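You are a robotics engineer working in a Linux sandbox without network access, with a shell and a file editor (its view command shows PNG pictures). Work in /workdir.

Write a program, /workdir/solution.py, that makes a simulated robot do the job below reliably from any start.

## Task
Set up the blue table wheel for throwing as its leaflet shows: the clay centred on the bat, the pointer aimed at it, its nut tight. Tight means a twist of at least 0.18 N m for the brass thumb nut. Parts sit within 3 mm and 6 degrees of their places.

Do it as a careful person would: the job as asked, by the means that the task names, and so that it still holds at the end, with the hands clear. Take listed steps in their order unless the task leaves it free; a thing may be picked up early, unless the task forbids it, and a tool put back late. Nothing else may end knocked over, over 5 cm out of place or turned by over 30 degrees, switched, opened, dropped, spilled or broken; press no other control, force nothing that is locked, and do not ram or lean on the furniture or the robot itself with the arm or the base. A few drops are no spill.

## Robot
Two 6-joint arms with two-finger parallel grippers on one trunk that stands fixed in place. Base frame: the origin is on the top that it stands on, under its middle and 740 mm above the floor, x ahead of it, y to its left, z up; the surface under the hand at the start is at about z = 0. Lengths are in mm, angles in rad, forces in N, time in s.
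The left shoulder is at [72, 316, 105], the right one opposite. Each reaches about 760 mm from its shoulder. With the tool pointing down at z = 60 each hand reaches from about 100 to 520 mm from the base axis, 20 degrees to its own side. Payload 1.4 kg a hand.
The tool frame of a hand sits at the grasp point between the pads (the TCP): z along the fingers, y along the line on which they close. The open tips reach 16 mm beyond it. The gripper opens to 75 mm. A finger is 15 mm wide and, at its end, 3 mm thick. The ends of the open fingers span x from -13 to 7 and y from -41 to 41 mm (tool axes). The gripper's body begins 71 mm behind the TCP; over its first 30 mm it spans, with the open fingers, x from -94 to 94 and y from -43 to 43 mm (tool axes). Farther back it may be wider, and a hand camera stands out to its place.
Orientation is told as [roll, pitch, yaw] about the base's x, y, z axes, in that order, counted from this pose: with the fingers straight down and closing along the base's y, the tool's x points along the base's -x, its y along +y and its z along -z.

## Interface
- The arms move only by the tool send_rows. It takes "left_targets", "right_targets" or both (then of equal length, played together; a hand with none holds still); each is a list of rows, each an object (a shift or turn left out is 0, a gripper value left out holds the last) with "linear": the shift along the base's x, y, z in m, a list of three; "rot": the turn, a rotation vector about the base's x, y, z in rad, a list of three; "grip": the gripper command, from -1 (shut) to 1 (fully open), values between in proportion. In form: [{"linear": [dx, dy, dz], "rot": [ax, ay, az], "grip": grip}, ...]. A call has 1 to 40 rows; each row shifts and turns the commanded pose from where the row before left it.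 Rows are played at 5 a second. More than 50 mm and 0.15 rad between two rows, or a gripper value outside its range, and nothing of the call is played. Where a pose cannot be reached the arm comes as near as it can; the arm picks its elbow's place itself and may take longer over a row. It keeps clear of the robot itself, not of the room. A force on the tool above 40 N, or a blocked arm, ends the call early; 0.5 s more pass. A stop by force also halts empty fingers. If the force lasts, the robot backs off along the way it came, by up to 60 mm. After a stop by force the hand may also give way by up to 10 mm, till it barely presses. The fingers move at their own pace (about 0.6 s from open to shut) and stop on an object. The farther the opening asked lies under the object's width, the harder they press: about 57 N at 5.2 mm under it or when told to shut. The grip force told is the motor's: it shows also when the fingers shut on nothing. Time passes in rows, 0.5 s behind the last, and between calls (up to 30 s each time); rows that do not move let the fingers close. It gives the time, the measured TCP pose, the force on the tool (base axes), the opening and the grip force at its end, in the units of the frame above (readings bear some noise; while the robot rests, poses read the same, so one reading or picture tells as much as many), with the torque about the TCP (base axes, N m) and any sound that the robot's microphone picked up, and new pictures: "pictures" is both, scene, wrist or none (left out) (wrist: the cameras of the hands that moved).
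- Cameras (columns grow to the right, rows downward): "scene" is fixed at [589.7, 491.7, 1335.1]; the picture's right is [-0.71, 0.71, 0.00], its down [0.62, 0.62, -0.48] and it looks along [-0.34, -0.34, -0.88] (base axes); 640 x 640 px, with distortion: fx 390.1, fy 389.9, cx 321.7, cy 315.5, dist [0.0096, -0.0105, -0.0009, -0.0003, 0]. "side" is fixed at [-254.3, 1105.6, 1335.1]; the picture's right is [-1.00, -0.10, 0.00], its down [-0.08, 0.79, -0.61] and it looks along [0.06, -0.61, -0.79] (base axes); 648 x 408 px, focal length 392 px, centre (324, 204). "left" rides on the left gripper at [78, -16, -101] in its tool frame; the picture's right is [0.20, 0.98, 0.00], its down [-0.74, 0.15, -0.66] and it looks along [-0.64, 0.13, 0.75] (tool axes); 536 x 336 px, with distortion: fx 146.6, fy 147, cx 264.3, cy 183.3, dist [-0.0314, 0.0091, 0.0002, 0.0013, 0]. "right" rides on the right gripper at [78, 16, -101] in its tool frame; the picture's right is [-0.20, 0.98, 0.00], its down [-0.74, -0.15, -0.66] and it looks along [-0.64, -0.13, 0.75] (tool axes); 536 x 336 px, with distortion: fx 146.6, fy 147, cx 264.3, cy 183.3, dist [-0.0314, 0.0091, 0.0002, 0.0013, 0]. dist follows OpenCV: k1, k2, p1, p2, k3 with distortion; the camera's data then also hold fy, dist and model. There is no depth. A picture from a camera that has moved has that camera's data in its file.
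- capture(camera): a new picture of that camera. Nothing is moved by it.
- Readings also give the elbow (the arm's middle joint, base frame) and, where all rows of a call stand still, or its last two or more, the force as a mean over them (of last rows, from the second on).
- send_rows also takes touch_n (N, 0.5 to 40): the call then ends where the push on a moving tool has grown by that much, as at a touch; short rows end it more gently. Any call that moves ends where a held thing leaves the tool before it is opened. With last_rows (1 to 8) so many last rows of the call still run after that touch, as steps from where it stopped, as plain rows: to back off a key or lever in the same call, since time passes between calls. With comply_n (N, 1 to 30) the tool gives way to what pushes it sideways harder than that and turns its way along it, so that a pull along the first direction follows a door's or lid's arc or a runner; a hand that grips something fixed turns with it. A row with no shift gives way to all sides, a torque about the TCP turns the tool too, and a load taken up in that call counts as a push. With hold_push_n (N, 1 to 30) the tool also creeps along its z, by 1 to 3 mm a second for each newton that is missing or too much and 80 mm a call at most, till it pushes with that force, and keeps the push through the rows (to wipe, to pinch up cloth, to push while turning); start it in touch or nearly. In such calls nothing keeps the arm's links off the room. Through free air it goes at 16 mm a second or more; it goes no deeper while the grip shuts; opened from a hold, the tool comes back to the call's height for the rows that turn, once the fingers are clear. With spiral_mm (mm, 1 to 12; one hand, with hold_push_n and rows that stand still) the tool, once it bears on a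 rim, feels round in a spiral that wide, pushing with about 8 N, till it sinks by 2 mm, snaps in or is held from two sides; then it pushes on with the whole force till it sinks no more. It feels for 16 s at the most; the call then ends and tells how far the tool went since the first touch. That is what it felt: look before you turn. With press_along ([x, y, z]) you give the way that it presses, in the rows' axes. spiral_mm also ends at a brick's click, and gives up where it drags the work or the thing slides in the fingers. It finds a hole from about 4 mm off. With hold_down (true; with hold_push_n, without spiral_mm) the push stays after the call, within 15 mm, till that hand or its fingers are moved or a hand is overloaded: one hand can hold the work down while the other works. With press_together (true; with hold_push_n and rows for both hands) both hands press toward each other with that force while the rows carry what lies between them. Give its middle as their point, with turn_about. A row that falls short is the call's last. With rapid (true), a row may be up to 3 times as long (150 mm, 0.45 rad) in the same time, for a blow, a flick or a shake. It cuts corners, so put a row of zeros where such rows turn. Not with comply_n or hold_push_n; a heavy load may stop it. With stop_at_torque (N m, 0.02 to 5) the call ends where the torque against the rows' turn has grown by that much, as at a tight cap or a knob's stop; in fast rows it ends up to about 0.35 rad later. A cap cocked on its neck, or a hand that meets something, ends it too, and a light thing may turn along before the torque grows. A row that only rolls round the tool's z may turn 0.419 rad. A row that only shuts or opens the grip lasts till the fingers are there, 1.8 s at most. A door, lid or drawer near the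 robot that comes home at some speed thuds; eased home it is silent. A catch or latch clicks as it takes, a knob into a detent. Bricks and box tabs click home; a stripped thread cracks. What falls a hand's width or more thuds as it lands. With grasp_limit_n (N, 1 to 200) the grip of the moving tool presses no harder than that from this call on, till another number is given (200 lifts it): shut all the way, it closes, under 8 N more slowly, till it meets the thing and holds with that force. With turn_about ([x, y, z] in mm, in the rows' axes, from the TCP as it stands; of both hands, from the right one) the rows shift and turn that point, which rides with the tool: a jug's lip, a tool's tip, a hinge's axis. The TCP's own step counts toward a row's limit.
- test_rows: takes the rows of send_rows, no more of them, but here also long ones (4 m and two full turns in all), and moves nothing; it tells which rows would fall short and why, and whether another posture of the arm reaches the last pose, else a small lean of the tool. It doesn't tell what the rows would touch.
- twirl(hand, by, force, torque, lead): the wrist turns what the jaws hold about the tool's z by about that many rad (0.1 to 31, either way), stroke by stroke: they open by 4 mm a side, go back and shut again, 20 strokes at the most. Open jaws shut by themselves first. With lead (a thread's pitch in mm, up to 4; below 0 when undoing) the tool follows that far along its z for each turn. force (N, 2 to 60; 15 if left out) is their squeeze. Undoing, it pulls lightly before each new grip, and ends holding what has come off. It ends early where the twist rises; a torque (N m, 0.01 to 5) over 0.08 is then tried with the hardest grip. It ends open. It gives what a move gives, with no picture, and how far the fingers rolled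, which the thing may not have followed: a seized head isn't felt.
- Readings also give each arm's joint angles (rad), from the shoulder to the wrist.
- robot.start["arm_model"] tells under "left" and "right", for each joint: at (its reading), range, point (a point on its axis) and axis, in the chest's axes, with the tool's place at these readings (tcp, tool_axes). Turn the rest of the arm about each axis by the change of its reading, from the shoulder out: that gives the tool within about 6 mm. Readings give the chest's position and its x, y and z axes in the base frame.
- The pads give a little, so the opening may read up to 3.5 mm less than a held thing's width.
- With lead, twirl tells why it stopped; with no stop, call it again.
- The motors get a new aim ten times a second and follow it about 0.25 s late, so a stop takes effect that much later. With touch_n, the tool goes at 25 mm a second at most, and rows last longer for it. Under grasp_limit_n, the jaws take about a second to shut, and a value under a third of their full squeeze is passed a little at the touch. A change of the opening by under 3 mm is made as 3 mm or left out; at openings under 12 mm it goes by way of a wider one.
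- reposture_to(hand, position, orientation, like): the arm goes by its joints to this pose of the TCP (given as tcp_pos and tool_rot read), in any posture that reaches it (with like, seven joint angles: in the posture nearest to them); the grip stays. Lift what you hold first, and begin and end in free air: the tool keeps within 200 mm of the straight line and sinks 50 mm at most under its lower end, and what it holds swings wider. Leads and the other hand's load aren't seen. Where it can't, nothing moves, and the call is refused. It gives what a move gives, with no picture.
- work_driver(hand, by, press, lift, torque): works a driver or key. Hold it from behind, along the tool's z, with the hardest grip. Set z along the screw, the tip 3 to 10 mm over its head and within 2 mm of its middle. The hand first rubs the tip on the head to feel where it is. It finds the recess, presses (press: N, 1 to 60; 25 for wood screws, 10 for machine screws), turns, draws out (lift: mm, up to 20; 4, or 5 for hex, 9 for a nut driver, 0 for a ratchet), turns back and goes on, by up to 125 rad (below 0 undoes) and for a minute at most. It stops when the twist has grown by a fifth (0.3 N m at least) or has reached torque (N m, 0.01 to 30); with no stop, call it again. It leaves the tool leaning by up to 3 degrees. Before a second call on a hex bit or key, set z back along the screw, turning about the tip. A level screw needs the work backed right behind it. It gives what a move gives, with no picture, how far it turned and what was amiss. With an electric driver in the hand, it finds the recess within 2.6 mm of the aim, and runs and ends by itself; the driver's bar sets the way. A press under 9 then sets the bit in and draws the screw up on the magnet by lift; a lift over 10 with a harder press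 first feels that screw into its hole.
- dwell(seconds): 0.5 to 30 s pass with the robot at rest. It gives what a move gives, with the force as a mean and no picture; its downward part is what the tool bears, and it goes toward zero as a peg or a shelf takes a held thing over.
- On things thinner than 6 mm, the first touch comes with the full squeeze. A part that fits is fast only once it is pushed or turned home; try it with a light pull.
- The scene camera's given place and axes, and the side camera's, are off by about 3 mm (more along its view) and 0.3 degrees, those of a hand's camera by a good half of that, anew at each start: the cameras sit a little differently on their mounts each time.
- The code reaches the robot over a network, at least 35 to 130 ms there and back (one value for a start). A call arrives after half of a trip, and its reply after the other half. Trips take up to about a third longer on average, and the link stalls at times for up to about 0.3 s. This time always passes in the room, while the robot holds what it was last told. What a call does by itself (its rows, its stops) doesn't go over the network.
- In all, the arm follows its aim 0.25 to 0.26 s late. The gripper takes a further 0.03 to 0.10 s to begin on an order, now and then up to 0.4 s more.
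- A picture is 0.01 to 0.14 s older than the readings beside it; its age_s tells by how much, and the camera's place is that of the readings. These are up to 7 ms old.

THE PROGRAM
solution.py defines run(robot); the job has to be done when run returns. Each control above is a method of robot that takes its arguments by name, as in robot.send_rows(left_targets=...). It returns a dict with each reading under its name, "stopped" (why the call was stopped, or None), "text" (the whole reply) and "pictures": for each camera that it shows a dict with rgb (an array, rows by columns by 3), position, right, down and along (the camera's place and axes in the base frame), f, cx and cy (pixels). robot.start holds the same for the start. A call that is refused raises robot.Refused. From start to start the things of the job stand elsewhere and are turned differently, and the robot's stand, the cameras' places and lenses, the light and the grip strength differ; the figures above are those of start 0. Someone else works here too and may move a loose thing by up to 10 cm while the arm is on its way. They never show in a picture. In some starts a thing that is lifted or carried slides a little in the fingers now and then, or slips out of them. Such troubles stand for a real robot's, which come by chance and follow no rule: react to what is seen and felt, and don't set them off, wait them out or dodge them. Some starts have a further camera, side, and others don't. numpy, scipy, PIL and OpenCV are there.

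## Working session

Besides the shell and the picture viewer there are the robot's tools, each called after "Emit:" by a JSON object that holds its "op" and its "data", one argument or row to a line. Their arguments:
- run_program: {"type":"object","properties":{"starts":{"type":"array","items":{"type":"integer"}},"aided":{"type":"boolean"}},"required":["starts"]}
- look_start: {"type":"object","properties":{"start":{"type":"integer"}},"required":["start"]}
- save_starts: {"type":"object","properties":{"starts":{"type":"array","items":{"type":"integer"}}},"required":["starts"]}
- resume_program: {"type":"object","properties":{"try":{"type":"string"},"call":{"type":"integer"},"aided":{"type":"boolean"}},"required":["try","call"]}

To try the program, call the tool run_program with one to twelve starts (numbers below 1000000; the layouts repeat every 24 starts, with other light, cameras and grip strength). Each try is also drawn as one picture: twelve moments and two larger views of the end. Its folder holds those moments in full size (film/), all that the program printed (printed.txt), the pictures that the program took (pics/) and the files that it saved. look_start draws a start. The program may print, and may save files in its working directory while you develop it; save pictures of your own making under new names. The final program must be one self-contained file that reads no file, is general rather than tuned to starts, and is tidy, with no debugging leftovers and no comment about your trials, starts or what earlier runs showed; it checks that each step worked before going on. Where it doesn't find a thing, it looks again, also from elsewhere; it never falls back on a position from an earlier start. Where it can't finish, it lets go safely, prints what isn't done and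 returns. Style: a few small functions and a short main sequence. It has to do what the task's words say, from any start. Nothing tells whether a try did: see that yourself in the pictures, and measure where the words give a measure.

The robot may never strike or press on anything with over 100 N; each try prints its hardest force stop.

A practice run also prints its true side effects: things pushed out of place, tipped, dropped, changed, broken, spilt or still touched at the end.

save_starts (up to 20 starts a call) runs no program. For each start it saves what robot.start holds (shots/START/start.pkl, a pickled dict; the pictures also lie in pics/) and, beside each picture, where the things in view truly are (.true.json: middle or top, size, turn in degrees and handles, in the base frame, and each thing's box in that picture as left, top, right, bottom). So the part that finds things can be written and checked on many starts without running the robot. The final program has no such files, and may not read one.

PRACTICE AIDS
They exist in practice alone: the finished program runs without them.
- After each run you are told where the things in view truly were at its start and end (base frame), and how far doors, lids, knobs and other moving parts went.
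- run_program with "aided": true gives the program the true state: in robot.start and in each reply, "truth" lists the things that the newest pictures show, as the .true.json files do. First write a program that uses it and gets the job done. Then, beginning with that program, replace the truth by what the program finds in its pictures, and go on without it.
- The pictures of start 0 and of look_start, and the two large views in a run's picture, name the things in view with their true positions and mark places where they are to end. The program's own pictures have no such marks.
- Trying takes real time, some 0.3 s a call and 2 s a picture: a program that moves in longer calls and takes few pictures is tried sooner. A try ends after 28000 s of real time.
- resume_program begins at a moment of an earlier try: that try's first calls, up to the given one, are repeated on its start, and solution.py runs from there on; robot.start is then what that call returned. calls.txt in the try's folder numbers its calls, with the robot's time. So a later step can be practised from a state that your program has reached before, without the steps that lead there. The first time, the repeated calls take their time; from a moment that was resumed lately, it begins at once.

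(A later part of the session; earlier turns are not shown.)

```bash
cd /workdir && cat src/40* src/50* src/60*
```

```text
# ----------------------------------------------------------------- the filter

class Belief:
    """Small corrections to all poses and to both arms' models, with their covariance."""

    def __init__(self):
        self.mean, self.cov = np.zeros(0), np.zeros((0, 0))

    def add(self, sigma):
        n = len(self.mean)
        self.mean, self.cov = np.pad(self.mean, (0, len(sigma))), np.pad(self.cov, (0, len(sigma)))
        index = np.arange(n, n + len(sigma))
        self.fade(index, 0, sigma)
        return index

    def fade(self, index, keep, sigma):
        """Keeps this share of what is known about some corrections."""
        self.mean[index] *= keep
        self.cov[index] *= np.reshape(keep, (-1, 1))
        self.cov[:, index] *= keep
        self.cov[index, index] += (1 - np.square(keep)) * np.square(sigma)

    def learn(self, H, error, sigma):
        """Takes in that H times the change of the corrections is the error, give or take sigma."""
        gain = self.cov @ H.T @ inv(H @ self.cov @ H.T + np.diag(np.square(sigma)))
        self.mean = self.mean + gain @ error
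        self.cov = self.cov - gain @ H @ self.cov


class Body:
    """Something with a pose, on the table or riding on a parent."""

    def __init__(self, belief, T, sigma=(), parent=None, shape=None, name=''):
        self.belief, self.T, self.parent, self.shape, self.name = belief, T, parent, shape, name
        self.index = belief.add(sigma)

    @property
    def local(self):
        return self.T @ step(self.belief.mean[self.index]) if len(self.index) else self.T

    @property
    def pose(self):
        return self.parent.pose @ self.local if self.parent else self.local

    @property
    def held(self):
        return isinstance(self.parent, Arm)

    def jacobian(self):
        J = self.parent.jacobian() if self.parent else np.zeros((6, len(self.belief.mean)))
        if len(self.index):
            J[:, self.index] += adjoint(self.pose)
        return J

    def motion_against(self, other):
        """How the corrections move this body against another, in this body's axes."""
        return adjoint(inv(self.pose)) @ (self.jacobian() - (other.jacobian() if other else 0))

    def put(self, T, sigma, parent=None):
        """Forgets the old pose for a new one, given against the parent."""
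        self.T, self.parent = T, parent
        self.belief.fade(self.index, 0, sigma)

    def attach(self, parent):
        """From now on the body rides on the parent, where it is."""
        belief, F = self.belief, np.eye(len(self.belief.mean))
        F[self.index] = self.motion_against(parent)
        self.T, self.parent = (inv(parent.pose) if parent else np.eye(4)) @ self.pose, parent
        belief.mean[self.index] = 0
        belief.cov = F @ belief.cov @ F.T

    def loosen(self, sigma, frame):
        """The body may have moved by about sigma in the frame's axes."""
        A = adjoint(inv(self.pose) @ frame)
        self.belief.cov[np.ix_(self.index, self.index)] += A * np.square(sigma) @ A.T

    def settle(self, T, sigma, frame, other=None):
        """The body is known to lie at T against the other, give or take sigma in the frame's axes."""
        H = adjoint(inv(frame) @ self.pose) @ self.motion_against(other)
        self.belief.learn(H, offset(np.eye(4), inv(frame) @ T @ inv(self.pose) @ frame), sigma)


# --------------------------------------------------------------------- vision

SEEN = 0.35  # the least share of a thing's edges that must be found in a picture
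BLURS = (8, 8, 5, 3, 2, 1)
SURPRISE = np.array([2, 2, 2, 0.01, 0.01, 0.01])


class Match(NamedTuple):
    fit: float      # the share of the edges in sight that were found
    support: float  # how many these are
    pose: np.ndarray
    move: np.ndarray
    information: np.ndarray
    pull: np.ndarray


class View:
    """A picture, with the camera's body and the things that may block its sight."""

    def __init__(self, picture, camera, hand, things, balls):
        self.camera, self.hand, self.things, self.balls = camera, hand, things, balls
        self.image = picture['rgb'].astype(np.float32)
        self.size = np.array(self.image.shape[1::-1])
        self.focal = np.array([picture['f'], picture.get('fy', picture['f'])])
        self.centre = np.array([picture['cx'], picture['cy']])
        self.dist = picture.get('dist', np.zeros(5))

    def pixels(self, points):
        """Where points, given in the camera's frame, lie in the picture."""
        depth = np.maximum(points[..., 2], 1e-3)
        x, y = (points[..., 0] / depth).clip(-3, 3), (points[..., 1] / depth).clip(-3, 3)
        k1, k2, p1, p2, k3 = self.dist
        r = np.minimum(x * x + y * y, 5)
        gain = 1 + r * (k1 + r * (k2 + r * k3))
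        return np.stack([x * gain + 2 * p1 * x * y + p2 * (r + 2 * x * x),
                         y * gain + p1 * (r + 2 * y * y) + 2 * p2 * x * y], -1) * self.focal + self.centre

    def covers(self, uv):
        return ((uv > 2) & (uv < self.size - 3)).all(-1)

    def in_sight(self, body, points):
        """Which of the points, given in the base frame, are in the picture and not hidden by another body."""
        camera = self.camera.pose
        Q = place(inv(camera), points)
        seen = self.covers(self.pixels(Q)) & (Q[:, 2] > 20)
        for ball in self.balls[norm(self.balls[:, :3] - camera[:3, 3], axis=1) < norm(Q, axis=1).max(initial=0) + 40]:
            seen &= ~crosses(camera[:3, 3], points, ball[:3], ball[3])
        for other in self.hand + self.things:
            if other is not body and seen.any():
                to_other = inv(other.pose)
                seen[seen] = ~other.shape.hides(place(to_other, camera[:3, 3]), place(to_other, points[seen]))
        return seen

    def edges(self, body, T):
        """The creases and outlines that are in sight with the body at T."""
        E, eye = body.shape.edges, place(inv(T), self.camera.pose[:3, 3])
        rays = eye - E[:, :3]
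        E = E[((E[:, 6:9] * E[:, 9:]).sum(1) < 0.6) | ((rays * E[:, 6:9]).sum(1) * (rays * E[:, 9:]).sum(1) < 0)]
        E = E[self.in_sight(body, place(T, E[:, :3]))]
        return E[~body.shape.hides(eye, E[:, :3])] if body.shape.grow < 0 else E

    def project(self, E, T):
        """The edges' pixels, normals and weights, and how a motion of their body shifts the pixels."""
        T = inv(self.camera.pose) @ T
        Q = place(T, E[:, :3])
        uv = self.pixels(Q)
        along = self.pixels(Q + E[:, 3:6] @ T[:3, :3].T) - uv
        slope = np.stack([(self.pixels(Q + 0.1 * axis) - uv) * 10 for axis in T[:3, :3].T], 2)
        return (uv, unit(along) @ [[0, 1], [-1, 0]], np.minimum(norm(along, axis=1), 2.5) / 2.5,
                np.concatenate([slope, np.cross(E[:, None, :3], slope)], 2))

    def edge_maps(self):
        """For each blur and each of eight directions: how near each pixel is to such an edge."""
        gx, gy = [cv2.Sobel(self.image, -1, *order, scale=1 / 8) for order in ((1, 0), (0, 1))]
        xx, xy, yy = [(a * b).sum(2) for a, b in ((gx, gx), (gx, gy), (gy, gy))]
        power = [c * c * xx + 2 * c * s * xy + s * s * yy for c, s in np.float32([np.cos(turns(16)), np.sin(turns(16))]).T[:8]]
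        strength = [p / (p + 50) * (p / (xx + yy + 1)) ** 3 for p in power]
        return {r: np.array([cv2.GaussianBlur(cv2.dilate(s, np.ones((r | 1, r | 1))), (0, 0), r / 2) -
                             0.6 * cv2.blur(cv2.dilate(s, np.ones((r | 1, r | 1))), (31, 31)) for s in strength])
                for r in set(BLURS)}

    def search(self, E, T, doubt):
        """Of the motions that the doubt allows, the one that brings the edges onto those in the picture."""
        uv, across, weight, J = self.project(E[::len(E) // 160 + 1], T)
        way = np.round(np.arctan2(across[:, 1], across[:, 0]) * 8 / np.pi).astype(int) % 8
        normal, firm = np.einsum('ni,nij->nj', across, J), inv(doubt)
        chance, weight = np.random.default_rng(0), weight / weight.sum()
        moves = chance.normal(size=(3000, 6)) @ np.linalg.cholesky(doubt).T
        for r in BLURS:
            u, v = [(uv[:, k] + 0.5 + moves @ J[:, k].T).astype(int).clip(0, self.size[k] - 1) for k in (0, 1)]
            best = moves[np.argsort(0.003 * (moves @ firm * moves).sum(1) - self.edge_maps[r][way, v, u] @ weight)[:100]]
            spread = inv(4 * firm + normal.T * weight @ normal / (0.3 * r) ** 2)
            moves = np.vstack([best, np.repeat(best, 14, 0) + chance.normal(size=(1400, 6)) @ np.linalg.cholesky(spread).T])
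        return best[0]

    def nearest_edge(self, uv, across, reach):
        """The distance across to the likeliest edge at each pixel, and the edge's strength."""
        s = np.arange(-reach.max() - 1, reach.max() + 1.1, 0.5)
        grid, along = uv[:, None] + across[:, None] * s[:, None], across[:, None, ::-1] * [1, -1]
        profile = sum(cv2.remap(self.image, np.float32(grid + k * along), None, cv2.INTER_CUBIC,
                                borderMode=cv2.BORDER_REPLICATE) for k in (-0.9, 0, 0.9)) / 3
        slope = norm(profile[:, 2:] - profile[:, :-2], axis=2)
        a, b, c = slope[:, :-2], slope[:, 1:-1], slope[:, 2:]
        where = s[2:-2] + 0.25 * (c - a) / np.maximum(2 * b - a - c, 1e-6)
        b = b * ((b > a) & (b >= c) & (np.abs(where) < reach[:, None]))
        best = np.arange(len(uv)), (np.minimum(b, 25) * np.exp(-(s[2:-2] / reach[:, None]) ** 2)).argmax(1)
        return where[best] * (b[best] > 0), b[best] ** 2 / (b[best] ** 2 + 100)

    def refine(self, body, move, doubt, reaches):
        """Fits the body to the nearest edges, starting from a motion of it."""
        for k, reach in enumerate(reaches):
            T = body.pose @ step(move)
            if k % 4 == 0:
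                E = self.edges(body, T)
            if len(E) < 6:
                return Match(0.0, 0.0, T, move, np.zeros((6, 6)), np.zeros(6))
            uv, across, length, J = self.project(E, T)
            J = np.einsum('ni,nij->nj', across, J)
            reach = 1.6 + np.minimum(2.5 * np.sqrt((J @ doubt * J).sum(1)), reach)
            miss, strength = self.nearest_edge(uv, across, reach)
            weight = length * strength / ((0.3 * reach) ** 2 + miss ** 2)
            information, pull = J.T * weight @ J, J.T * weight @ miss
            last, move = move, np.linalg.solve(inv(doubt) + information, pull + information @ move)
        fit = np.average(strength * (np.abs(miss) < 0.9), weights=length)
        # Errors that many edges share set a floor under what one picture can tell.
        ray, size = place(inv(T), self.camera.pose[:3, 3]) - body.shape.middle, norm(uv.std(0)) + 1
        floor = np.diag([0.08 ** 2] * 3 + [(0.15 / size) ** 2] * 3)
        floor[:3, :3] += np.outer(ray, ray) * (0.25 / size) ** 2
        A = adjoint(pose(body.shape.middle)) * max(1, 0.75 / (fit + 0.01)) ** 3
        soften = inv(np.eye(6) + information @ A @ floor @ A.T)
        return Match(fit, fit * length.sum(), T, last, soften @ information, soften @ pull)

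    def match(self, body, thorough):
        """The best fit near the body's pose; a thorough one also tries farther off."""
        A = body.motion_against(self.camera)
        doubt = A @ body.belief.cov @ A.T + 1e-4 * np.diag(SURPRISE ** 2)
        best = self.refine(body, np.zeros(6), doubt, (8, 6, 4, 3, 2, 1, 0.5, 0))
        if thorough and 0 < best.fit < 0.8:
            doubt = 2 * doubt + np.diag(SURPRISE ** 2) * (not body.held)
            other = self.refine(body, self.search(self.edges(body, body.pose), body.pose, doubt), doubt, (2, 2, 1, 1, 0.5, 0))
            if other.fit > best.fit + 0.04 and other.support > best.support:
                return other
        return best

    def observe(self, body, thorough=False, match=None):
        """Corrects the belief by the body's edges; gives the share of them that fits."""
        match, belief = match or self.match(body, thorough), body.belief
        if match.fit > SEEN:
            prior, seen = belief.mean.copy(), inv(self.camera.pose) @ match.pose
            for _ in range(3):
                A = body.motion_against(self.camera)
                gain = belief.cov @ A.T @ inv(np.eye(6) + match.information @ A @ belief.cov @ A.T)
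                error = offset(np.eye(4), inv(body.pose) @ self.camera.pose @ seen) + A @ (belief.mean - prior)
                belief.mean = prior + gain @ (match.pull + match.information @ error)
            cov = belief.cov - gain @ match.information @ A @ belief.cov
            belief.cov = (cov + cov.T) / 2
        return match.fit


# ------------------------------------------------------------------- the arms

PLAY = np.array([0.0025, 0.002, 0.002, 0.003, 0.004, 0.004])
# Joint offsets, sag for each N m, play, and the shift and turn of the arm's foot and of its tool.
MODEL_SIGMA = np.r_[[0.01, 0.01, 0.015, 0.025, 0.035, 0.035], [0.001, 0.002, 0.004, 0.012, 0.012, 0.012], PLAY,
                    [2, 2, 1.5, 0.01, 0.015, 0.005], [2, 2, 2, 0.01, 0.01, 0.015]]
NO_LOAD = (0, 0, 0), 0.0


def rows_along(poses, grip):
    rows = [offset(A, B) for A, B in zip(poses, poses[1:])]
    return [dict(linear=list(v[:3] / 1000), rot=list(v[3:]), **({} if grip is None else {'grip': grip})) for v in rows]


def grip_for(opening):
    return None if opening is None else float(np.clip(opening / 37.5 - 1, -1, 1))


def room(balls, solids, spare=0.0):
    """The least gap from the balls to the table and the solids, as a share of the gap that they need."""
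    points, size, need = balls[:, :3], balls[:, 3], 0.5 + balls[:, 3] / 3 + spare
    least = ((points[:, 2] - size) / need).min()
    for entry in solids:
        if isinstance(entry, np.ndarray):
            gap = (cdist(points, entry[:, :3]) - entry[:, 3]).min(1) - 15
            least = min(least, ((gap - size) / need).min())
            continue
        to_solid, middle, solid = entry
        near = norm(points - middle, axis=1) < solid.radius + size + need
        if near.any():
            least = min(least, ((solid.gap(place(to_solid, points[near])) - size[near]) / need[near]).min())
    return min(least, 1.0)


class Arm:
    """An arm and its hand. Its pose is where the tool truly is, its reading what the motors tell."""

    def __init__(self, cell, side):
        self.cell, self.side, self.belief = cell, side, cell.belief
        self.chain = Chain(1 if side == 'right' else -1)
        self.index = self.belief.add(MODEL_SIGMA)
        self.payload, self.q = NO_LOAD, np.zeros(6)
        self.fingers = {s: Body(self.belief, np.eye(4), parent=self, shape=FINGERS[s], name='finger') for s in FINGERS}
        self.palm = Body(self.belief, np.eye(4), parent=self, shape=PALM, name='palm')
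        self.read(cell.robot.start)
        picture = cell.robot.start['pictures'][side]
        camera = pose(picture['position'])
        camera[:3, :3] = Rotation.from_matrix(np.transpose([picture[k] for k in ('right', 'down', 'along')])).as_matrix()
        self.camera = Body(self.belief, inv(self.reading) @ camera, [1.7] * 3 + [0.003] * 3, self)

    def read(self, reply):
        self.reading = pose(reply[self.side + '_tcp_pos'], Rotation.from_euler('xyz', reply[self.side + '_tool_rot']).as_rotvec()) @ DOWN
        self.opening, self.force = reply[self.side + '_grip_width'], np.array(reply[self.side + '_contact_force'])
        q, _ = self.chain.joints(self.reading)
        self.belief.fade(self.index[12:18], np.exp(-np.abs(q - self.q) / 0.15), PLAY)
        self.q, self.frames = q, self.chain.frames(q)
        self.loads = self.chain.loads(self.frames, self.payload)
        for side, finger in self.fingers.items():
            finger.T = pose(side * self.opening / 2 * Y)

    def true_pose(self, q, loads):
        offsets, sag, play, foot, tip = self.belief.mean[self.index].reshape(5, 6)
        return step(foot) @ self.chain.frames(q + offsets + sag * loads + play)[6] @ step(tip)

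    @property
    def pose(self):
        return self.true_pose(self.q, self.loads)

    def jacobian(self):
        J, screws = np.zeros((6, len(self.belief.mean))), self.chain.screws(self.frames)
        J[:, self.index] = np.hstack([screws, screws * self.loads, screws, np.eye(6), adjoint(self.pose)])
        return J

    def aim(self, T):
        """The reading at which the tool truly is at T."""
        A = T
        for _ in range(3):
            q, _ = self.chain.joints(A)
            frames = self.chain.frames(q)
            A = frames[6] @ inv(self.true_pose(q, self.chain.loads(frames, self.payload))) @ T
        return A

    def balls(self, frames=None, T=None, opening=None):
        """Balls that fill the arm and its hand, as they are or with the tool at T."""
        frames, T = (self.frames, self.pose) if frames is None else (frames, T)
        hand = place_balls(T, hand_balls(round(self.opening if opening is None else opening), self.chain.sign))
        return np.vstack([hand] + [place_balls(frames[k], balls) for k, balls in ARM_BALLS.items()])

    @property
    def other(self):
        return next(arm for arm in self.cell.arms if arm is not self)

    @property
    def held(self):
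        return [thing for thing in self.cell.things if thing.parent is self]

    def ease(self, T, opening, solids):
        """How well the arm can stand with its tool at T: 1 is in comfort, below 0 not at all."""
        q, margin = self.chain.joints(T)
        if -0.05 < margin < 0.25:
            q, margin = self.chain.joints(self.aim(T))
        if margin < 0.03:
            return margin - 0.03
        return min((margin - 0.03) / 0.15, room(self.balls(self.chain.frames(q), T, opening), solids))

    def travel(self, T, opening=None):
        """Goes to the true pose T in an arc by the joints, clear of everything."""
        goal, margin = self.chain.joints(self.aim(T))
        if margin < 0:
            raise Failed(f'the {self.side} arm cannot reach its goal')
        solids, chance = self.cell.solids(self.held) + [self.other.balls()], np.random.default_rng(0)
        best = -np.inf, None
        for rise in np.linspace(0, 1.6, 120):
            high = chance.uniform([-0.7, 0.7, 1.0], [0.3, 1.3, 1.5])
            knots = self.q + np.outer([0, *chance.uniform([0, 0.7], [0.3, 1]), 1] if rise else [0, 1 / 3, 2 / 3, 1], goal - self.q)
            knots[1:3, 1:5] += rise * chance.uniform(0.3, 1, (2, 1)) * (np.r_[high, np.pi / 2] - knots[1:3, 1:5])
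            path = self.arc(knots)
            best = max(best, (self.clearance(path, max(self.opening, opening or 0), solids), path), key=lambda b: b[0])
            if best[0] > 0.85:
                break
        if best[0] < -0.1:
            raise Failed(f'no clear way for the {self.side} arm')
        log('   route', round(best[0], 2), round(rise, 2))
        reply = self.send([self.chain.frames(q)[6] for q in best[1][1:]], opening)
        if reply['stopped'] and self.held == []:
            raise Failed(f'the {self.side} arm was stopped on its way: {reply["stopped"]}')

    def arc(self, knots):
        """Postures along the curve that four postures span, a row apart, slow at both ends."""
        def curve(n):
            t = np.linspace(0, 1, n + 1)[:, None]
            t = t - 0.7 * np.sin(2 * np.pi * t) / (2 * np.pi)
            blend = np.hstack([(1 - t) ** 3, 3 * t * (1 - t) ** 2, 3 * t * t * (1 - t), t ** 3])
            return (blend @ knots).clip(LOWER + 0.01, UPPER - 0.01)
        poses = [self.chain.frames(q)[6] for q in curve(12)]
        steps = np.array([offset(A, B) for A, B in zip(poses, poses[1:])])
        return curve(int(12 * max(norm(steps[:, :3], axis=1).max() / 40, norm(steps[:, 3:], axis=1).max() / 0.125)) + 2)

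    def clearance(self, path, opening, solids):
        """The room for the arm and its load along a path; it needs more, the farther it is from the ends."""
        frames = [self.chain.frames(q) for q in path]
        load = [np.c_[place(part.local, part.shape.points), np.zeros(len(part.shape.points))] for part in self.held]
        balls, spare = [], []
        for q, F in zip(path[1:], frames[1:]):
            T = self.true_pose(q, self.chain.loads(F, self.payload))
            away = min(norm(offset(F[6], end[6]) * [1, 1, 1, 80, 80, 80]) for end in (frames[0], frames[-1]))
            balls.append(np.vstack([self.balls(F, T, opening)] + [place_balls(T, b) for b in load]))
            spare.append(np.full(len(balls[-1]), min(0.3 * away, 16)))
        return room(np.vstack(balls), solids, np.concatenate(spare))

    def call(self, control, **options):
        reply = getattr(self.cell.robot, control)(**options)
        for arm in self.cell.arms:
            arm.read(reply)
        return reply

    def send(self, readings, opening=None, **options):
        """Goes through these readings, a row to each; gives the last reply."""
        rows = rows_along([self.reading, *readings], grip_for(opening))
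        for k in range(0, len(rows), 40):
            width, reply = self.opening, self.call('send_rows', **{self.side + '_targets': rows[k:k + 40]}, **options)
            if self.held and (self.opening < width / 2 or 'left the tool' in (reply['stopped'] or '')):
                raise Lost(f'the {self.held[0].name} slipped out of the fingers')
            if reply['stopped']:
                break
        return reply

    def move(self, T, opening=None, pace=25, **options):
        """Goes straight to the true pose T, by pace mm a row."""
        v = offset(self.reading, self.aim(T))
        n = int(max(norm(v[:3]) / pace, norm(v[3:]) / 0.12)) + 1
        return self.send([shifted(self.reading, v * (k + 1) / n) for k in range(n)], opening, **options)

    def reach(self, T, within=0.7, **options):
        """Moves to T and takes up what the soft joints leave undone."""
        for share in (1, 0.7, 0.6, 0.6, 0.5):
            reply = self.move(between(self.pose, T, share), **options)
            if reply['stopped'] or norm(offset(self.pose, T) * [1, 1, 0.6, 40, 40, 40]) < within:
                break
        return reply

    def grip(self, opening, **options):
        return self.send([self.reading], opening, **options)

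    def view(self, picture=None):
        """A new picture, tied to the posture in which it was taken."""
        picture = picture or self.grip(None, pictures='wrist')['pictures'][self.side]
        still, others = copy.copy(self), self.other.balls()
        camera, *hand = bodies = [copy.copy(body) for body in (self.camera, self.palm, *self.fingers.values())]
        for body in bodies:
            body.parent = still
        return View(picture, camera, hand, self.cell.things, others[others[:, 3] > 8])

    def look(self, *wanted, view=None):
        """Takes a picture and learns from all that it shows; gives how well each thing fits."""
        view = view or self.view()
        if self.opening > 60 and not self.held:
            for finger in view.hand[1:]:
                view.observe(finger)
        eye = self.camera.pose[:3, 3]
        near = [b for b in self.cell.things if b not in wanted and norm(b.pose[:3, 3] - eye) < 450 + b.shape.radius]
        return {body: view.observe(body, body in wanted) for body in [*wanted, *near]}
```

```bash
cd /workdir && cat src/70* src/75* src/80* src/85*
```

```text
# ------------------------------------------------------------ finding the parts

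NO_EDGES = np.zeros((0, 12))
# What stands round the wheel and must be left alone: its leaflet, the other kit and that kit's leaflet.
BENCH = Shape(Solid(np.vstack([block(110, 216, 0, 0, 316), block(36, 216, 285, 285, 390)])),
              *[Solid(rod(24, 0, top, x, -500)) for x, top in ((-120, 11), (-42, 11), (36, 11), (115, 39))],
              Solid(block(140, 35, 0, 75, 0, -595)), Solid(block(160, 100, 0, 200, 0, -750)),
              Solid(np.vstack([block(120, 220, 0, 0, 296, -760), block(40, 220, 290, 290, 376, -760)])), edges=NO_EDGES)
TRUNK = Shape(Solid(block(40, 40, 0, 900)), *[Solid(points) for y in (300, -300) for points in
                                               (block(40, 105, 0, 12, 60, y), rod(45, 0, 160, 60, y))], edges=NO_EDGES)
REST = Shape(Solid(block(42, 55, -28, -0.5)), edges=NO_EDGES)
IN_RACK = [('pin', (-50, 0, 30)), ('pin', (-5, 0, 30)), ('post', (45, 0, 4))]
TOP = np.array([(20, -520), (780, 950)])
GRID = 3
TONES = np.array([(1 / 3, 1 / 3, 1 / 3), (1, -1.22, 0.22), (0.133, 1.133, -0.867)])


class Looks(NamedTuple):
    """How a part shows on the top. Colours are brightness, redness and yellowness against the top's."""
    colour: tuple
    spread: tuple
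    level: float          # the height of its outline over its origin
    headings: np.ndarray  # those that look different
    feet: tuple = (0,)    # the heights at which it may lie


LOOKS = {
    'wheel': Looks((-0.2, -0.62, -0.76), (1, 0.35, 0.4), DECK, np.arange(-40, 41, 10) * DEG),
    'pan': Looks((0.5, -0.115, -0.16), (0.9, 0.06, 0.18), 20, turns(24)),
    'head': Looks((0.6, -0.13, -0.22), (0.6, 0.06, 0.15), 20, turns(18) / 2),
    'bat': Looks((-0.3, 0.6, -0.16), (1, 0.3, 0.3), 9, turns(18) / 2, (28, 0)),
    'rack': Looks((0.3, 0, 0.16), (0.45, 0.06, 0.1), 30, turns(36)),
    'pointer': Looks((-1.3, -0.05, -0.85), (0.9, 0.3, 0.45), 7, turns(36)),
    'ball': Looks((-0.1, -0.08, 0.25), (0.8, 0.045, 0.15), 22, turns(1)),
    'nut': Looks((-0.45, -0.08, 0.8), (0.8, 0.25, 0.45), 10, turns(1)),
}


@functools.lru_cache
def stencil(name, heading):
    """Weights that are positive on a part's outline from above and negative round it."""
    shape, gap = SHAPES[name], round(LOOKS[name].level / 2.5 / GRID)
    n = int(norm(shape.points[:, :2], axis=1).max() / GRID) + gap + 4
    points = np.stack(np.mgrid[-n:n + 1, -n:n + 1, -1:0], -1).reshape(-1, 3) * GRID @ spin(heading)[:3, :3]
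    inside = shape.hides(3000 * Z, points).reshape(2 * n + 1, -1)
    away = cv2.distanceTransform(np.uint8(~inside), cv2.DIST_L2, 5)
    ring = (away > gap) & (away <= gap + 3)
    return inside / inside.sum() - 0.8 * ring / ring.sum()


def plane(level, low, high):
    """A grid of points at one height between two corners."""
    x, y = np.mgrid[low[0]:high[0]:GRID, low[1]:high[1]:GRID]
    return np.stack([x, y, np.full(x.shape, level)], -1)


def sharpness(view, points):
    """How well the picture shows these points of the top; 0 where something known hides the top."""
    eye = view.camera.pose[:3, 3]
    rays = points.reshape(-1, 3) - eye
    weight = (-rays[:, 2] * 500 ** 2 / norm(rays, axis=1) ** 3) ** 2
    weight *= (rays[:, 2] < 0) & (weight > 0.03)
    weight[weight > 0] *= view.in_sight(None, eye + (rays * (0.5 - eye[2]) / rays[:, 2:])[weight > 0])
    return np.minimum(weight, 2).reshape(points.shape[:-1])


def tones(view, points):
    uv = np.float32(view.pixels(place(inv(view.camera.pose), points)))
    return np.log(cv2.remap(view.image, uv, None, cv2.INTER_LINEAR) + 8) @ TONES.T


def top_colour(view):
    points = plane(0, *TOP)[::4, ::4]
    seen, colour = tones(view, points)[sharpness(view, points) > 0], np.array([4.45, 0.18, 2.46])
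    for width in (0.07, 0.06, 0.04, 0.04):
        alike = (np.abs(seen - colour) < [1, width, 2 * width]).all(1)
        colour = np.median(seen[alike], 0) if alike.any() else colour
    return colour


def guesses(views, name, corners):
    """The few poses at which a part's outline covers its colour best, each with its score."""
    looks, maps = LOOKS[name], []
    for foot in looks.feet:
        points, likeness, total = plane(foot + looks.level, *corners), 0, 0.05
        for view in views:
            weight = cv2.resize(sharpness(view, points[1::3, 1::3]), points.shape[1::-1])
            off = (tones(view, points) - top_colour(view) - looks.colour) / looks.spread
            likeness += weight * np.exp(-np.square(np.square(off)).sum(2))
            total += weight
        maps.append([cv2.filter2D(np.float32(likeness / total), -1, stencil(name, a), borderType=cv2.BORDER_CONSTANT)
                     for a in looks.headings])
    scores = np.array(maps)
    least = max(0.15, 0.75 * scores.max())
    for _ in range(4):
        f, k, i, j = np.unravel_index(scores.argmax(), scores.shape)
        if scores[f, k, i, j] > least:
            yield pose([*points[i, j, :2], looks.feet[f]], looks.headings[k] * Z), scores[f, k, i, j]
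        scores[f, np.cos(looks.headings - looks.headings[k]) > 0.95, max(i - 6, 0):i + 7, max(j - 6, 0):j + 7] = 0


class Cell:
    """The robot, the things that it has seen and those that it still misses."""

    def __init__(self, robot):
        self.robot, self.belief = robot, Belief()
        self.things = [Body(self.belief, np.eye(4), shape=TRUNK)]
        self.arms = [Arm(self, side) for side in ('left', 'right')]
        self.missing = [Body(self.belief, None, np.ones(6), shape=SHAPES[name], name=name)
                        for name in ('wheel', 'head', 'pan', 'pan', 'bat', 'rack', 'pointer', 'ball', 'nut')]

    def named(self, name):
        return [thing for thing in self.things if thing.name == name]

    def solids(self, without=()):
        posed = [(thing.pose, solid) for thing in self.things if thing not in without for solid in thing.shape.solids]
        return [(inv(T), place(T, solid.middle), solid) for T, solid in posed]

    def seek(self, views, corners=TOP):
        """Looks for the missing parts in these pictures, between two corners on the top."""
        sigma = [6, 6, 0.2, 0.002, 0.002, 0.12]
        for part in list(self.missing):
            if part.name != 'wheel' and not self.named('wheel'):
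                break
            best = 0, None, []
            for T, score in guesses(views, part.name, corners):
                part.put(T, sigma)
                worth = {view: sharpness(view, place(T, part.shape.points)).mean() for view in views}
                good = sorted([view for view in views if worth[view] > 0.1 * max(worth.values())], key=worth.get)[::-1]
                fit = np.mean([view.match(part, True).fit for view in good[:2]] or 0)
                log('      cand', part.name, show(T), round(score, 2), round(fit, 2), len(good))
                if fit > (0.2 if part.name == 'ball' else 0.45):
                    best = max(best, (fit + score, T, good), key=lambda b: b[0])
            if best[0]:
                part.put(best[1], sigma)
                first, *rest = best[2]
                match = first.match(part, True)
                part.loosen([50, 50, 0, 0, 0, 0.3], part.pose)
                first.observe(part, match=match)
                for view in rest:
                    view.observe(part, True)
                self.enter(part)

    def enter(self, part):
        """Adds a part that was found, and what goes with it."""
        self.missing.remove(part)
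        self.things.append(part)
        if part.name == 'wheel':
            self.things.append(Body(self.belief, np.eye(4), parent=part, shape=BENCH))
        if part.name == 'bat' and part.pose[2, 3] > 20 and not self.named('rest'):
            self.things.append(Body(self.belief, part.pose, shape=REST, name='rest'))
        if part.name == 'rack' and not self.named('post'):
            part.shape = SHAPES['bare rack']
            self.things += [Body(self.belief, pose(at), [0.5, 0.5, 0.2, 0.01, 0.01, 0.03], part, SHAPES[name], name)
                            for name, at in IN_RACK]

    def lose(self, part):
        self.things.remove(part)
        self.missing.append(part)


# --------------------------------------------------------------------- grasps

PAD = np.array([(7.1, 0, -40), (7.1, 0, 16), (-3.5, 0, 16), (-53, 0, -40)])


def pinch(point, heading, tilt, depth, lean=0.0):
    """The tool with its pads centred on a point and reaching some depth below it."""
    outline = place(tool((0, 0, 0), 0, tilt), PAD)
    low = outline[:, 2].argmin()
    z = outline[low, 2] + depth
    x = np.mean([np.interp(z, side[:, 2], side[:, 0]) for side in (outline[low::-1], outline[low:])])
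    return pose(point, heading * Z) @ spin(lean, X) @ tool((-x, 0, -z), 0, tilt)


class Grasp(NamedTuple):
    tool: np.ndarray   # in the part's frame
    point: np.ndarray  # between the pads
    width: float
    cost: float


def grasps(spots, width, depth, tilts, best_tilt):
    """All pinches at the spots (point, heading, lean, cost)."""
    return [Grasp(pinch(point, heading, tilt * DEG, depth, lean), np.array(point), width, cost + abs(tilt - best_tilt) / 120)
            for point, heading, lean, cost in spots for tilt in tilts]


def around(point, n, first=0.0, cost=0.0):
    return [(point, first + a, 0, cost) for a in turns(n)]


class Kind(NamedTuple):
    """How a part is handled."""
    grasps: list
    gap: float       # from each open finger to the part
    force: float     # the most that it is squeezed with
    mass: float
    symmetry: int    # how many turns about its axis look the same
    draw: float      # how far it rises to come free where it lies
    sink: float      # how far it goes down onto its seat
    leans: tuple = (0,)  # how far askew the fingers may take it


KINDS = {
    'pan': Kind(grasps([((118.6 * np.cos(a), 118.6 * np.sin(a), 32), a + side * np.pi / 2, side * 0.185, abs(a - np.pi / 2) / 3)
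                        for a in np.arange(30, 151, 10) * DEG for side in (1, -1)], 3.8, 14, range(-10, 51, 10), 15),
                12, 200, 0.15, 1, 0, 16),
    'head': Kind(grasps(around((0, 0, 20), 2, np.pi / 2), 51, 10, range(0, 51, 5), 20), 8.5, 200, 0.4, 2, 0, 18),
    'pin': Kind(grasps(around((0, 0, 5), 24), 12, 3, range(0, 61, 10), 10), 9, 200, 0, 24, 12, 12),
    'bat': Kind(grasps(around((69.5, 0, 9), 2, np.pi / 2) + around((-69.5, 0, 9), 2, np.pi / 2), 17, 7.5, range(-5, 56, 5), 15),
                7.5, 200, 0.2, 2, 0, 10),
    'ball': Kind(grasps(around((0, 0, 19), 24), 52, 8, range(0, 51, 10), 15), 12, 6, 0.12, 24, 0, 0),
    'post': Kind(grasps([spot for z in (50, 65, 80, 100) for spot in around((0, 0, z), 4, 0, z / 400)], 12, 10, range(30, 81, 5), 45),
                 19, 200, 0.05, 4, 26, 30),
    'pointer': Kind(grasps(around((0, 0, 8), 2), 22, 5.5, range(-10, 56, 5), 20) +
                    grasps([spot for x in (30, 45, 60) for spot in around((x, 0, 5), 2, 0, x / 150)], 12, 3.5, range(-10, 56, 5), 20),
                    8, 200, 0.02, 1, 0, 26, (0, 0.1, -0.1, 0.2, -0.2)),
    'nut': Kind(grasps(around((0, 0, 8.5), 24), 26.4, 4.5, range(10, 56, 5), 25), 10, 200, 0.05, 24, 0, 11),
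}


def backed_off(T, name):
    """Where the open hand waits before it takes a part, and goes after it has let go."""
    return lifted(T, 10) @ pose(-50 * Z) if name == 'post' else lifted(T, 50 if name == 'ball' else 32)


def like(T, name):
    return [T @ spin(a) for a in turns(KINDS[name].symmetry)]


class Hold(NamedTuple):
    merit: float
    arm: Arm
    grasp: Grasp
    opening: float
    askew: np.ndarray  # the tool in the part's frame as the fingers shut


class Planner:
    """Chooses the hand and the grasp for a part."""

    def __init__(self, cell, part):
        self.cell, self.part, self.kind = cell, part, KINDS[part.name]
        self.solids, self.known = cell.solids([part]), {}

    def ease(self, hold, T, rise):
        key = hold.arm.side, hold.opening, rise, (T.round(2) + 0.0).tobytes()
            ease = 1.0
            for at in (T, lifted(T, max(rise + 7, 16)), backed_off(T, self.part.name) if self.part.name == 'post' else T):
                if ease > 0:
                    ease = min(ease, hold.arm.ease(at, hold.opening, self.solids))
            self.known[key] = ease

    def sift(self, holds, poses, rise, taking=False):
        """Those of the holds that also serve at one of the poses, best first."""
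        rated = [(hold, max(self.ease(hold, T @ (hold.askew if taking else hold.grasp.tool), rise) for T in poses)) for hold in holds]
        return sorted([hold._replace(merit=min(hold.merit, ease - hold.grasp.cost)) for hold, ease in rated if ease > 0],
                      key=lambda hold: -hold.merit)

    def holds(self, leans=(0,)):
        for grasp, lean, arm in itertools.product(self.kind.grasps, leans, self.cell.arms):
            opening = grasp.width + 2 * self.kind.gap
            askew = pose(grasp.point + abs(lean) * grasp.width / 2 * Z, lean * X) @ pose(-grasp.point) @ grasp.tool
            yield Hold(1 - grasp.cost - 2 * abs(lean), arm, grasp, opening, askew)

    def plan(self, seats, spots):
        """(merit, hold, spot): the next hold, and where to put the part down if it can't go to a seat in one."""
        first = self.sift(self.holds(self.kind.leans), [self.part.pose], self.kind.draw, taking=True)
        best = max([(hold.merit, hold, None) for hold in self.sift(first, seats, self.kind.sink)[:1]] + [(-9, None, None)],
                   key=lambda way: way[0])
        if best[0] < 0.3 and first:
            last = self.sift(self.holds(), seats, self.kind.sink)
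            for spot in filter(self.is_free, spots):
                onward = self.sift(last[:12], [spot], 0)
                hither = onward and onward[0].merit - 0.35 > best[0] and self.sift(first[:30], like(spot, self.part.name), 0)
                if hither and min(hither[0].merit, onward[0].merit) - 0.35 > best[0]:
                    best = min(hither[0].merit, onward[0].merit) - 0.35, hither[0], spot
        return best

    def is_free(self, spot):
        points = place(lifted(spot, 16), self.part.shape.points)
        return room(np.c_[points, np.zeros(len(points))], self.solids, 15) > 0.95


# ------------------------------------------------------------------- handling

def may_slide(hold, part):
    """A held part may sink in the fingers and droop round the line between them."""
    pads = place(part.pose, hold.grasp.point)
    lever = norm((place(part.pose, part.shape.middle) - pads)[:2])
    part.loosen([0.1, 0.1, 1.5, 0.002, 0.002, 0.002], pose(pads))
    part.loosen([0, 0, 0, 0, 0.005 + lever / 1500, 0], pose(pads - hold.arm.pose[:3, 3]) @ hold.arm.pose)


def lookout(arm, azimuth):
    """The tool high over the top, with its camera looking down."""
    return arm.chain.frames(np.array([arm.chain.sign * azimuth * DEG, 0, 1.25, 1.5, np.pi / 2, 0]))[6]


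def park(arm):
    T = lookout(arm, -25 * arm.chain.sign)
    if norm(offset(arm.pose, T)[:3]) > 30:
        arm.travel(T)


def survey(cell):
    """Looks over the whole top, and once more from other places if a part is still missing."""
    left, right = cell.arms
    for rounds in (((left, 30), (left, -5), (left, -50), (right, 45), (right, 10)),
                   ((right, -10), (right, 28), (right, -25), (left, -28), (left, 12), (left, 50))):
        views = []
        for arm, azimuth in rounds:
            if arm.other.q[0] > 0.3:
                park(arm.other)
            arm.travel(lookout(arm, azimuth), 75)
            views.append(arm.view())
            arm.look(view=views[-1])
        cell.seek(views)
        if not cell.missing:
            return
    raise Failed('not found: ' + ', '.join(part.name for part in cell.missing))


def viewpoints(cell, point):
    """Arms and poses from which to look at a point, the easiest first."""
    solids, rated = cell.solids(), []
    for arm, heading, tilt in itertools.product(cell.arms, turns(12), (10, 25, 40)):
        T = tool(point, heading, tilt * DEG) @ pose(-190 * Z)
        rated.append((arm.ease(T, 75, solids) - tilt / 100, arm, T))
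    return [(arm, T) for ease, arm, T in sorted(rated, key=lambda r: -r[0]) if ease > -0.2]


def find_again(cell, part):
    """Looks for a part round the place where it was last, then everywhere."""
    point = place(part.pose, part.shape.middle) * [1, 1, 0]
    cell.lose(part)
    views = []
    for arm, T in viewpoints(cell, point)[:6:2]:
        park(arm.other)
        arm.travel(T, 75)
        views.append(arm.view())
        arm.look(view=views[-1])
        cell.seek(views, point[:2] + [[-230], [230]])
        if not cell.missing:
            return
    survey(cell)


def take(hold, part):
    """Picks the part up and draws it clear of where it lay."""
    arm, kind = hold.arm, KINDS[part.name]
    park(arm.other)
    arm.travel(backed_off(part.pose @ hold.askew, part.name), hold.opening)
    for share in (1, 0.55):
        if arm.look(part)[part] < SEEN * 1.3:
            raise Lost(f'the {part.name} is not where it was')
        T = part.pose @ hold.askew
        arm.reach(between(T, backed_off(T, part.name), share), 1.5)
    arm.look(part)
    arm.reach(part.pose @ hold.askew, pace=6, touch_n=10)
    arm.look(part)
    arm.grip(0, grasp_limit_n=kind.force)
    if abs(arm.opening - hold.grasp.width) > 6 or arm.opening < 2:
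        raise Lost(f'the fingers missed the {part.name}')
    part.attach(arm)
    part.loosen([0.3, 2, 0.3, 0.1, 0.01, 0.05], arm.pose)
    part.settle(arm.pose @ inv(hold.grasp.tool), [9, 0.3, 9, 0.015, 1, 0.015], arm.pose, arm)
    arm.payload = place(part.local, part.shape.middle), kind.mass
    arm.move(lifted(arm.pose, kind.draw + 8), pace=6)
    arm.move(lifted(arm.pose, 15))
    may_slide(hold, part)
    arm.look(part)


class Placing:
    """A held part on its way to a seat on a base; without a base the seat is on the top."""

    def __init__(self, hold, part, base, seat):
        self.hold, self.arm, self.part, self.base, self.seat = hold, hold.arm, part, base, seat
        self.rim = KINDS[part.name].sink if base else 0

    def over(self, height):
        return lifted(self.base.pose @ self.seat if self.base else self.seat, height)

    @property
    def miss(self):
        return offset(self.over(0), self.part.pose)

    def tool(self, height):
        return self.over(height) @ inv(self.part.local)

    def look(self):
        return self.arm.look(self.part, *[self.base] * bool(self.base))[self.part]

    def arrive(self):
        self.arm.travel(self.tool(self.rim + 16))
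        may_slide(self.hold, self.part)

    def hover(self):
        for height in (9, 3):
            self.look()
            self.arm.reach(self.tool(self.rim + height), 0.3 + height / 8, pace=5)
        self.look()

    def touch_down(self, depth=4):
        self.arm.move(self.tool(-depth), pace=2, touch_n=5)
        self.look()
        log('   left', self.miss[:3])

    def feel(self):
        self.arm.send([self.arm.reading] * 3, hold_push_n=8, spiral_mm=3, press_along=[0, 0, -1])
        self.look()
        log('   left after spiral', self.miss[:3])

    def insert(self, home=2):
        """Lowers the part, and feels for its hole where it bears on the rim."""
        for _ in range(6):
            self.hover()
            self.touch_down()
            if self.miss[2] > self.rim - 1.5:
                self.part.settle(self.over(self.rim), [99, 99, 0.7, 9, 9, 9], self.over(0), self.base)
                if norm(self.miss[:2]) < 2.5:
                    self.feel()
            for _ in range(3):
                if home < self.miss[2] < self.rim - 1.5 and norm(self.miss[:2]) < 6:
                    self.arm.move(self.tool(self.miss[2] + 0.5))
                    self.feel()
            if self.miss[2] < home and norm(self.miss[:2]) < 6:
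                return
            self.arm.move(lifted(self.arm.pose, self.rim + 9 - self.miss[2]), pace=4)
            may_slide(self.hold, self.part)
        raise Failed(f'the {self.part.name} does not go into its place')

    def let_go(self):
        arm, part = self.arm, self.part
        log('   SEAT', self.miss * [1, 1, 1, 57, 57, 57])
        part.attach(self.base)
        arm.payload = NO_LOAD
        arm.grip(self.hold.opening)
        arm.move(backed_off(arm.pose, part.name), pace=10)
        part.put(self.seat, [1.5, 1.5, 1, 0.02, 0.02, 0.03], self.base)
        self.look()
        log('   FREE', self.miss * [1, 1, 1, 57, 57, 57])


def fetch(cell, part, base, seat):
    """Brings a part to just over its seat, if need be by way of a free spot."""
    W = cell.named('wheel')[0].pose
    spots = [pose(place(W, np.array([x, y, 0])), a * Z) @ pose(-part.shape.middle * [1, 1, 0])
             for x, y in ((0, 220), (-100, -235), (-40, -215)) for a in turns(24)[:24 // KINDS[part.name].symmetry]]
    for _ in range(3):
        planner = Planner(cell, part)
        merit, hold, spot = planner.plan(like(base.pose @ seat, part.name), spots)
        if hold is None:
            break
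        log('PLAN', part.name, hold.arm.side, round(merit, 2), spot is not None, show(hold.grasp.tool))
        take(hold, part)
        ways = [Placing(hold, part, base if spot is None else None, T) for T in like(seat if spot is None else spot, part.name)]
        placing = max(ways, key=lambda way: planner.ease(hold, way.over(0) @ hold.grasp.tool, way.rim))
        placing.arrive()
        if spot is None:
            return placing
        placing.hover()
        placing.touch_down()
        placing.let_go()
    raise Failed(f'neither hand can take the {part.name} to its place')


def install(cell, part, base, seat):
    for _ in range(5):
        try:
            placing = fetch(cell, part, base, seat)
            if part.name == 'nut':
                return placing
            if placing.rim:
                placing.insert()
            else:
                placing.hover()
                placing.touch_down(1)
            return placing.let_go()
        except Lost as e:
            log('NOTE', e)
            for arm in cell.arms:
                if arm.held:
                    arm.held[0].attach(None)
                    arm.payload = NO_LOAD
            find_again(cell, part)
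# -------------------------------------------------------------------- the nut

NUT_OPENING = 40


def on_nut(nut, heading, tilt):
    return pinch(nut.pose[:3, 3] + 8.5 * Z, heading, tilt, 4.5)


def stroke_room(cell, nut):
    """The arm and tilt with which the nut can be turned farthest in one grip, and the headings to go through."""
    solids, runs = cell.solids([nut]), []
    for arm, tilt in itertools.product(cell.arms, np.arange(35, 56, 5) * DEG):
        def easy(heading):
            return min(arm.ease(lifted(on_nut(nut, heading, tilt), h), NUT_OPENING, solids) for h in (2, -6)) > 0.6
        runs += [(arm, tilt, list(run)[:21]) for good, run in itertools.groupby(np.arange(120, -121, -5) * DEG, easy) if good]
    return max(runs, key=lambda run: len(run[2]) - 12 * run[1])


def swing(arm, centre, angle, sink=0.0, **options):
    """Turns the hand about the upright through a point."""
    start, shares = arm.pose, np.linspace(0, 1, int(abs(angle) / 0.1) + 2)[1:]
    poses = [pose(centre - sink * min(4 * s, 1) * Z, angle * s * Z) @ pose(-centre) @ start for s in shares]
    return arm.send([arm.aim(T) for T in poses], **options)
```

```bash
cd /workdir && cat x2.py x5.py x6.py x7.py lg.sh lg2.sh ovm.py zm.py
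```

```text
def go(robot):
    cell=Cell(robot); wake(cell); survey(cell); one=lambda n: cell.named(n)[0]; wheel=one('wheel')
    pans=sorted(cell.named('pan'),key=lambda b:b.pose[1,3]); head,bat,post=one('head'),one('bat'),one('post')
    install(cell,pans[0],wheel,lifted(spin(np.pi/2),DECK))
    install(cell,pans[1],wheel,lifted(spin(-np.pi/2),DECK))
    install(cell,head,wheel,pose(94.3*Z))
    for pin,s in zip(cell.named('pin'),(1,-1)): install(cell,pin,head,pose((0,58.1*s,20)))
    install(cell,bat,head,pose(20*Z))
    install(cell,one('ball'),bat,pose(9*Z))
    install(cell,post,wheel,lifted(SOCKET,70))
    install(cell,one('pointer'),post,inv(post.local)@lifted(SOCKET,post.local[2,3]+110.3)@spin(np.pi/2))
    for a in cell.arms: park(a)
def go(robot):
    cell=Cell(robot); wake(cell); survey(cell); one=lambda n: cell.named(n)[0]; wheel=one('wheel'); post=one('post')
    install(cell,post,wheel,lifted(SOCKET,DECK))
    install(cell,one('pointer'),post,inv(post.seat if 0 else post.T)@lifted(SOCKET,DECK+110.3)@spin(np.pi/2))
    nut=one('nut'); P=install(cell,nut,post,pose(125.1*Z)); arm=P.arm
    solids=cell.solids([nut]); log('NOTE',[round(arm.ease(P.over(10)@spin(a*DEG)@inv(nut.local),46,solids),2) for a in range(-120,121,15)])
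    P.hover(); P.touch_down(); P.feel()
def go(robot):
    cell,arm=resumed(robot,'020_start2',108); one=lambda n: cell.named(n)[0]; nut,post=one('nut'),one('post')
    P=Placing(Hold(0,arm,None,46,None),nut,post,pose(131*Z)); P.let_go(); park(arm)
    arm,tilt,H=stroke_room(cell,nut); print(arm.side,tilt/DEG,H[0]/DEG,H[-1]/DEG)
    arm.travel(lifted(on_nut(nut,H[0],tilt),25),NUT_OPENING); arm.look(nut,post); arm.reach(lifted(on_nut(nut,H[0],tilt),15)); tight=0
    for k in range(30):
        nut.loosen([.1,.1,.4,.003,.003,0],nut.pose); post.loosen([.1,.1,.1,.005,.005,.01],post.pose)
        fit=arm.look(nut,post); arm.reach(on_nut(nut,H[0],tilt),1.0); r0=arm.grip(0,grasp_limit_n=200); start=arm.pose
        r=swing(arm,nut.pose[:3,3],H[-1]-H[0],1.5,stop_at_torque=.25); done=offset(start,arm.pose)[5]
        print(k,'z',nut.local[2,3].round(1),'fit %.2f %.2f'%(fit[nut],fit[post]),'turn',round(done/DEG),'M',r0['left_wrist_torque'][2],r['left_wrist_torque'],'F',arm.force,'w',arm.opening,(r['stopped'] or '')[:90],[x for x in r['text'].split('\n') if 'sound' in x or 'heard' in x])
        arm.grip(NUT_OPENING); arm.look(nut,post); swing(arm,nut.pose[:3,3],-done); tight+=bool(r['stopped'])
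        if tight>=2: break
    arm.move(lifted(arm.pose,25)); park(arm)
def go(robot):
    cell,arm=resumed(robot,'021_start2',183); one=lambda n: cell.named(n)[0]; nut,post=one('nut'),one('post')
    def tr():
        r=arm.grip(None,pictures='wrist'); return {t['name'][:7]:t for t in r['truth']}
    def sounds(r): return [x for x in r['text'].split('\n') if x and not x.startswith(('left','right','time','chest','truth'))]
    for rep,(first,zc,depth) in enumerate(((55,8.5,4.5),(5,8.5,4.5),(5,7,5),(5,9,7))):
        G=lambda: pinch(nut.pose[:3,3]+zc*Z,15*DEG,50*DEG,depth)
        arm.look(nut,post); arm.reach(G(),1.0); arm.grip(0,grasp_limit_n=200); start=arm.pose; c=nut.pose[:3,3]; cum=0; out=[]
        while cum<98:
            a=5 if cum else first; r1=swing(arm,c,-a*DEG); cum+=a; r=arm.send([arm.reading]*2); t=tr()
            out.append(f"{r['left_wrist_torque'][2]:.2f}/{arm.opening}/{t['brass t']['yaw']-t['gauge p']['yaw']:.0f}"+''.join(sounds(r1)+sounds(r)))
        print(zc,depth,' '.join(out)); arm.grip(40); swing(arm,c,cum*DEG)
    arm.move(lifted(arm.pose,25))
#!/bin/bash
# looks and notes only
grep -E "look|route|PLAN|left |SEAT|FREE|FAIL|stopped|NOTE" runs/$1*/log.txt | sed -E 's/ +/ /g; s/\[ /[/g; s/ \]/]/g; s/want.*lag/lag/; s/the force on the tool changed by as much as was asked.*/TOUCH/; s/stopped in row/@/' | cut -c1-${2:-200}
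#!/bin/bash
# lg2.sh RUN from-pattern [to-pattern] [width]: full log without the bystanders' fits
sed -E 's/ +/ /g; s/\[ /[/g; s/ \]/]/g' runs/$1*/log.txt | awk -v a="$2" -v b="${3:-ZZZZ}" '$0~a{f=1} $0~b{f=0} f' | grep -v -E "cand|route" | sed -E 's/ (whee|pan|bat|rack|nut|poin|ball|head|pin):[0-9.!]+(\([^)]*\))?//g; s/the force on the tool changed by as much as was asked.*/TOUCH/; s/stopped in row/@/' | cut -c1-${4:-190}
import sys; from mont import *
r=glob.glob(f'runs/{sys.argv[1]}*')[0] if '/' not in sys.argv[1] else sys.argv[1]
ks=sys.argv[2:]; mont([f'{r}/ov/{int(k):03d}.jpg' for k in ks],2 if len(ks)>1 else 1,scale=.92 if len(ks)>1 else 1.6)
# zoomed crops around a body: python zm.py RUN name size k1 k2 ...
import build,sys; exec(build.source('80')); exec(open('devlib.py').read())
def log(*a): pass
def crop(view,uv,h,sc,bodies=()):
    u,v=np.round(uv).astype(int); M=np.array([[sc,0,-(u-h)*sc+(sc-1)/2],[0,sc,-(v-h)*sc+(sc-1)/2]],float)
    im=cv2.warpAffine((255*(view.image[:,:,::-1]/255)**.7).astype(np.uint8),M,(2*h*sc,2*h*sc),flags=cv2.INTER_CUBIC)
    for b in bodies:
        E=view.edges(b,b.pose)
        for p in view.pixels(place(inv(view.camera.pose)@b.pose,E[:,:3])): cv2.circle(im,tuple(np.round(M@[*p,1]).astype(int).tolist()),1,(0,255,0),-1)
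    return im
if __name__=='__main__':
    run,h=sys.argv[1],int(sys.argv[2]); ims=[]
    for a in sys.argv[3:]:
        k,*at=a.split(':'); c,arm,view,wanted=restore(run,int(k)); arm.look(*wanted,view=view); b=wanted[0]
        p=np.array([float(x) for x in at[0].split(',')]) if at else b.shape.middle
        uv=view.pixels(place(inv(view.camera.pose)@b.pose,p)); sc=max(1,190//h)
        A,B=crop(view,uv,h,sc),crop(view,uv,h,sc,c.things[1:]); cv2.putText(A,k,(2,14),0,.5,(255,0,255)); ims.append(np.vstack([A,B]))
    cv2.imwrite('v/z.png',np.hstack(ims))
```

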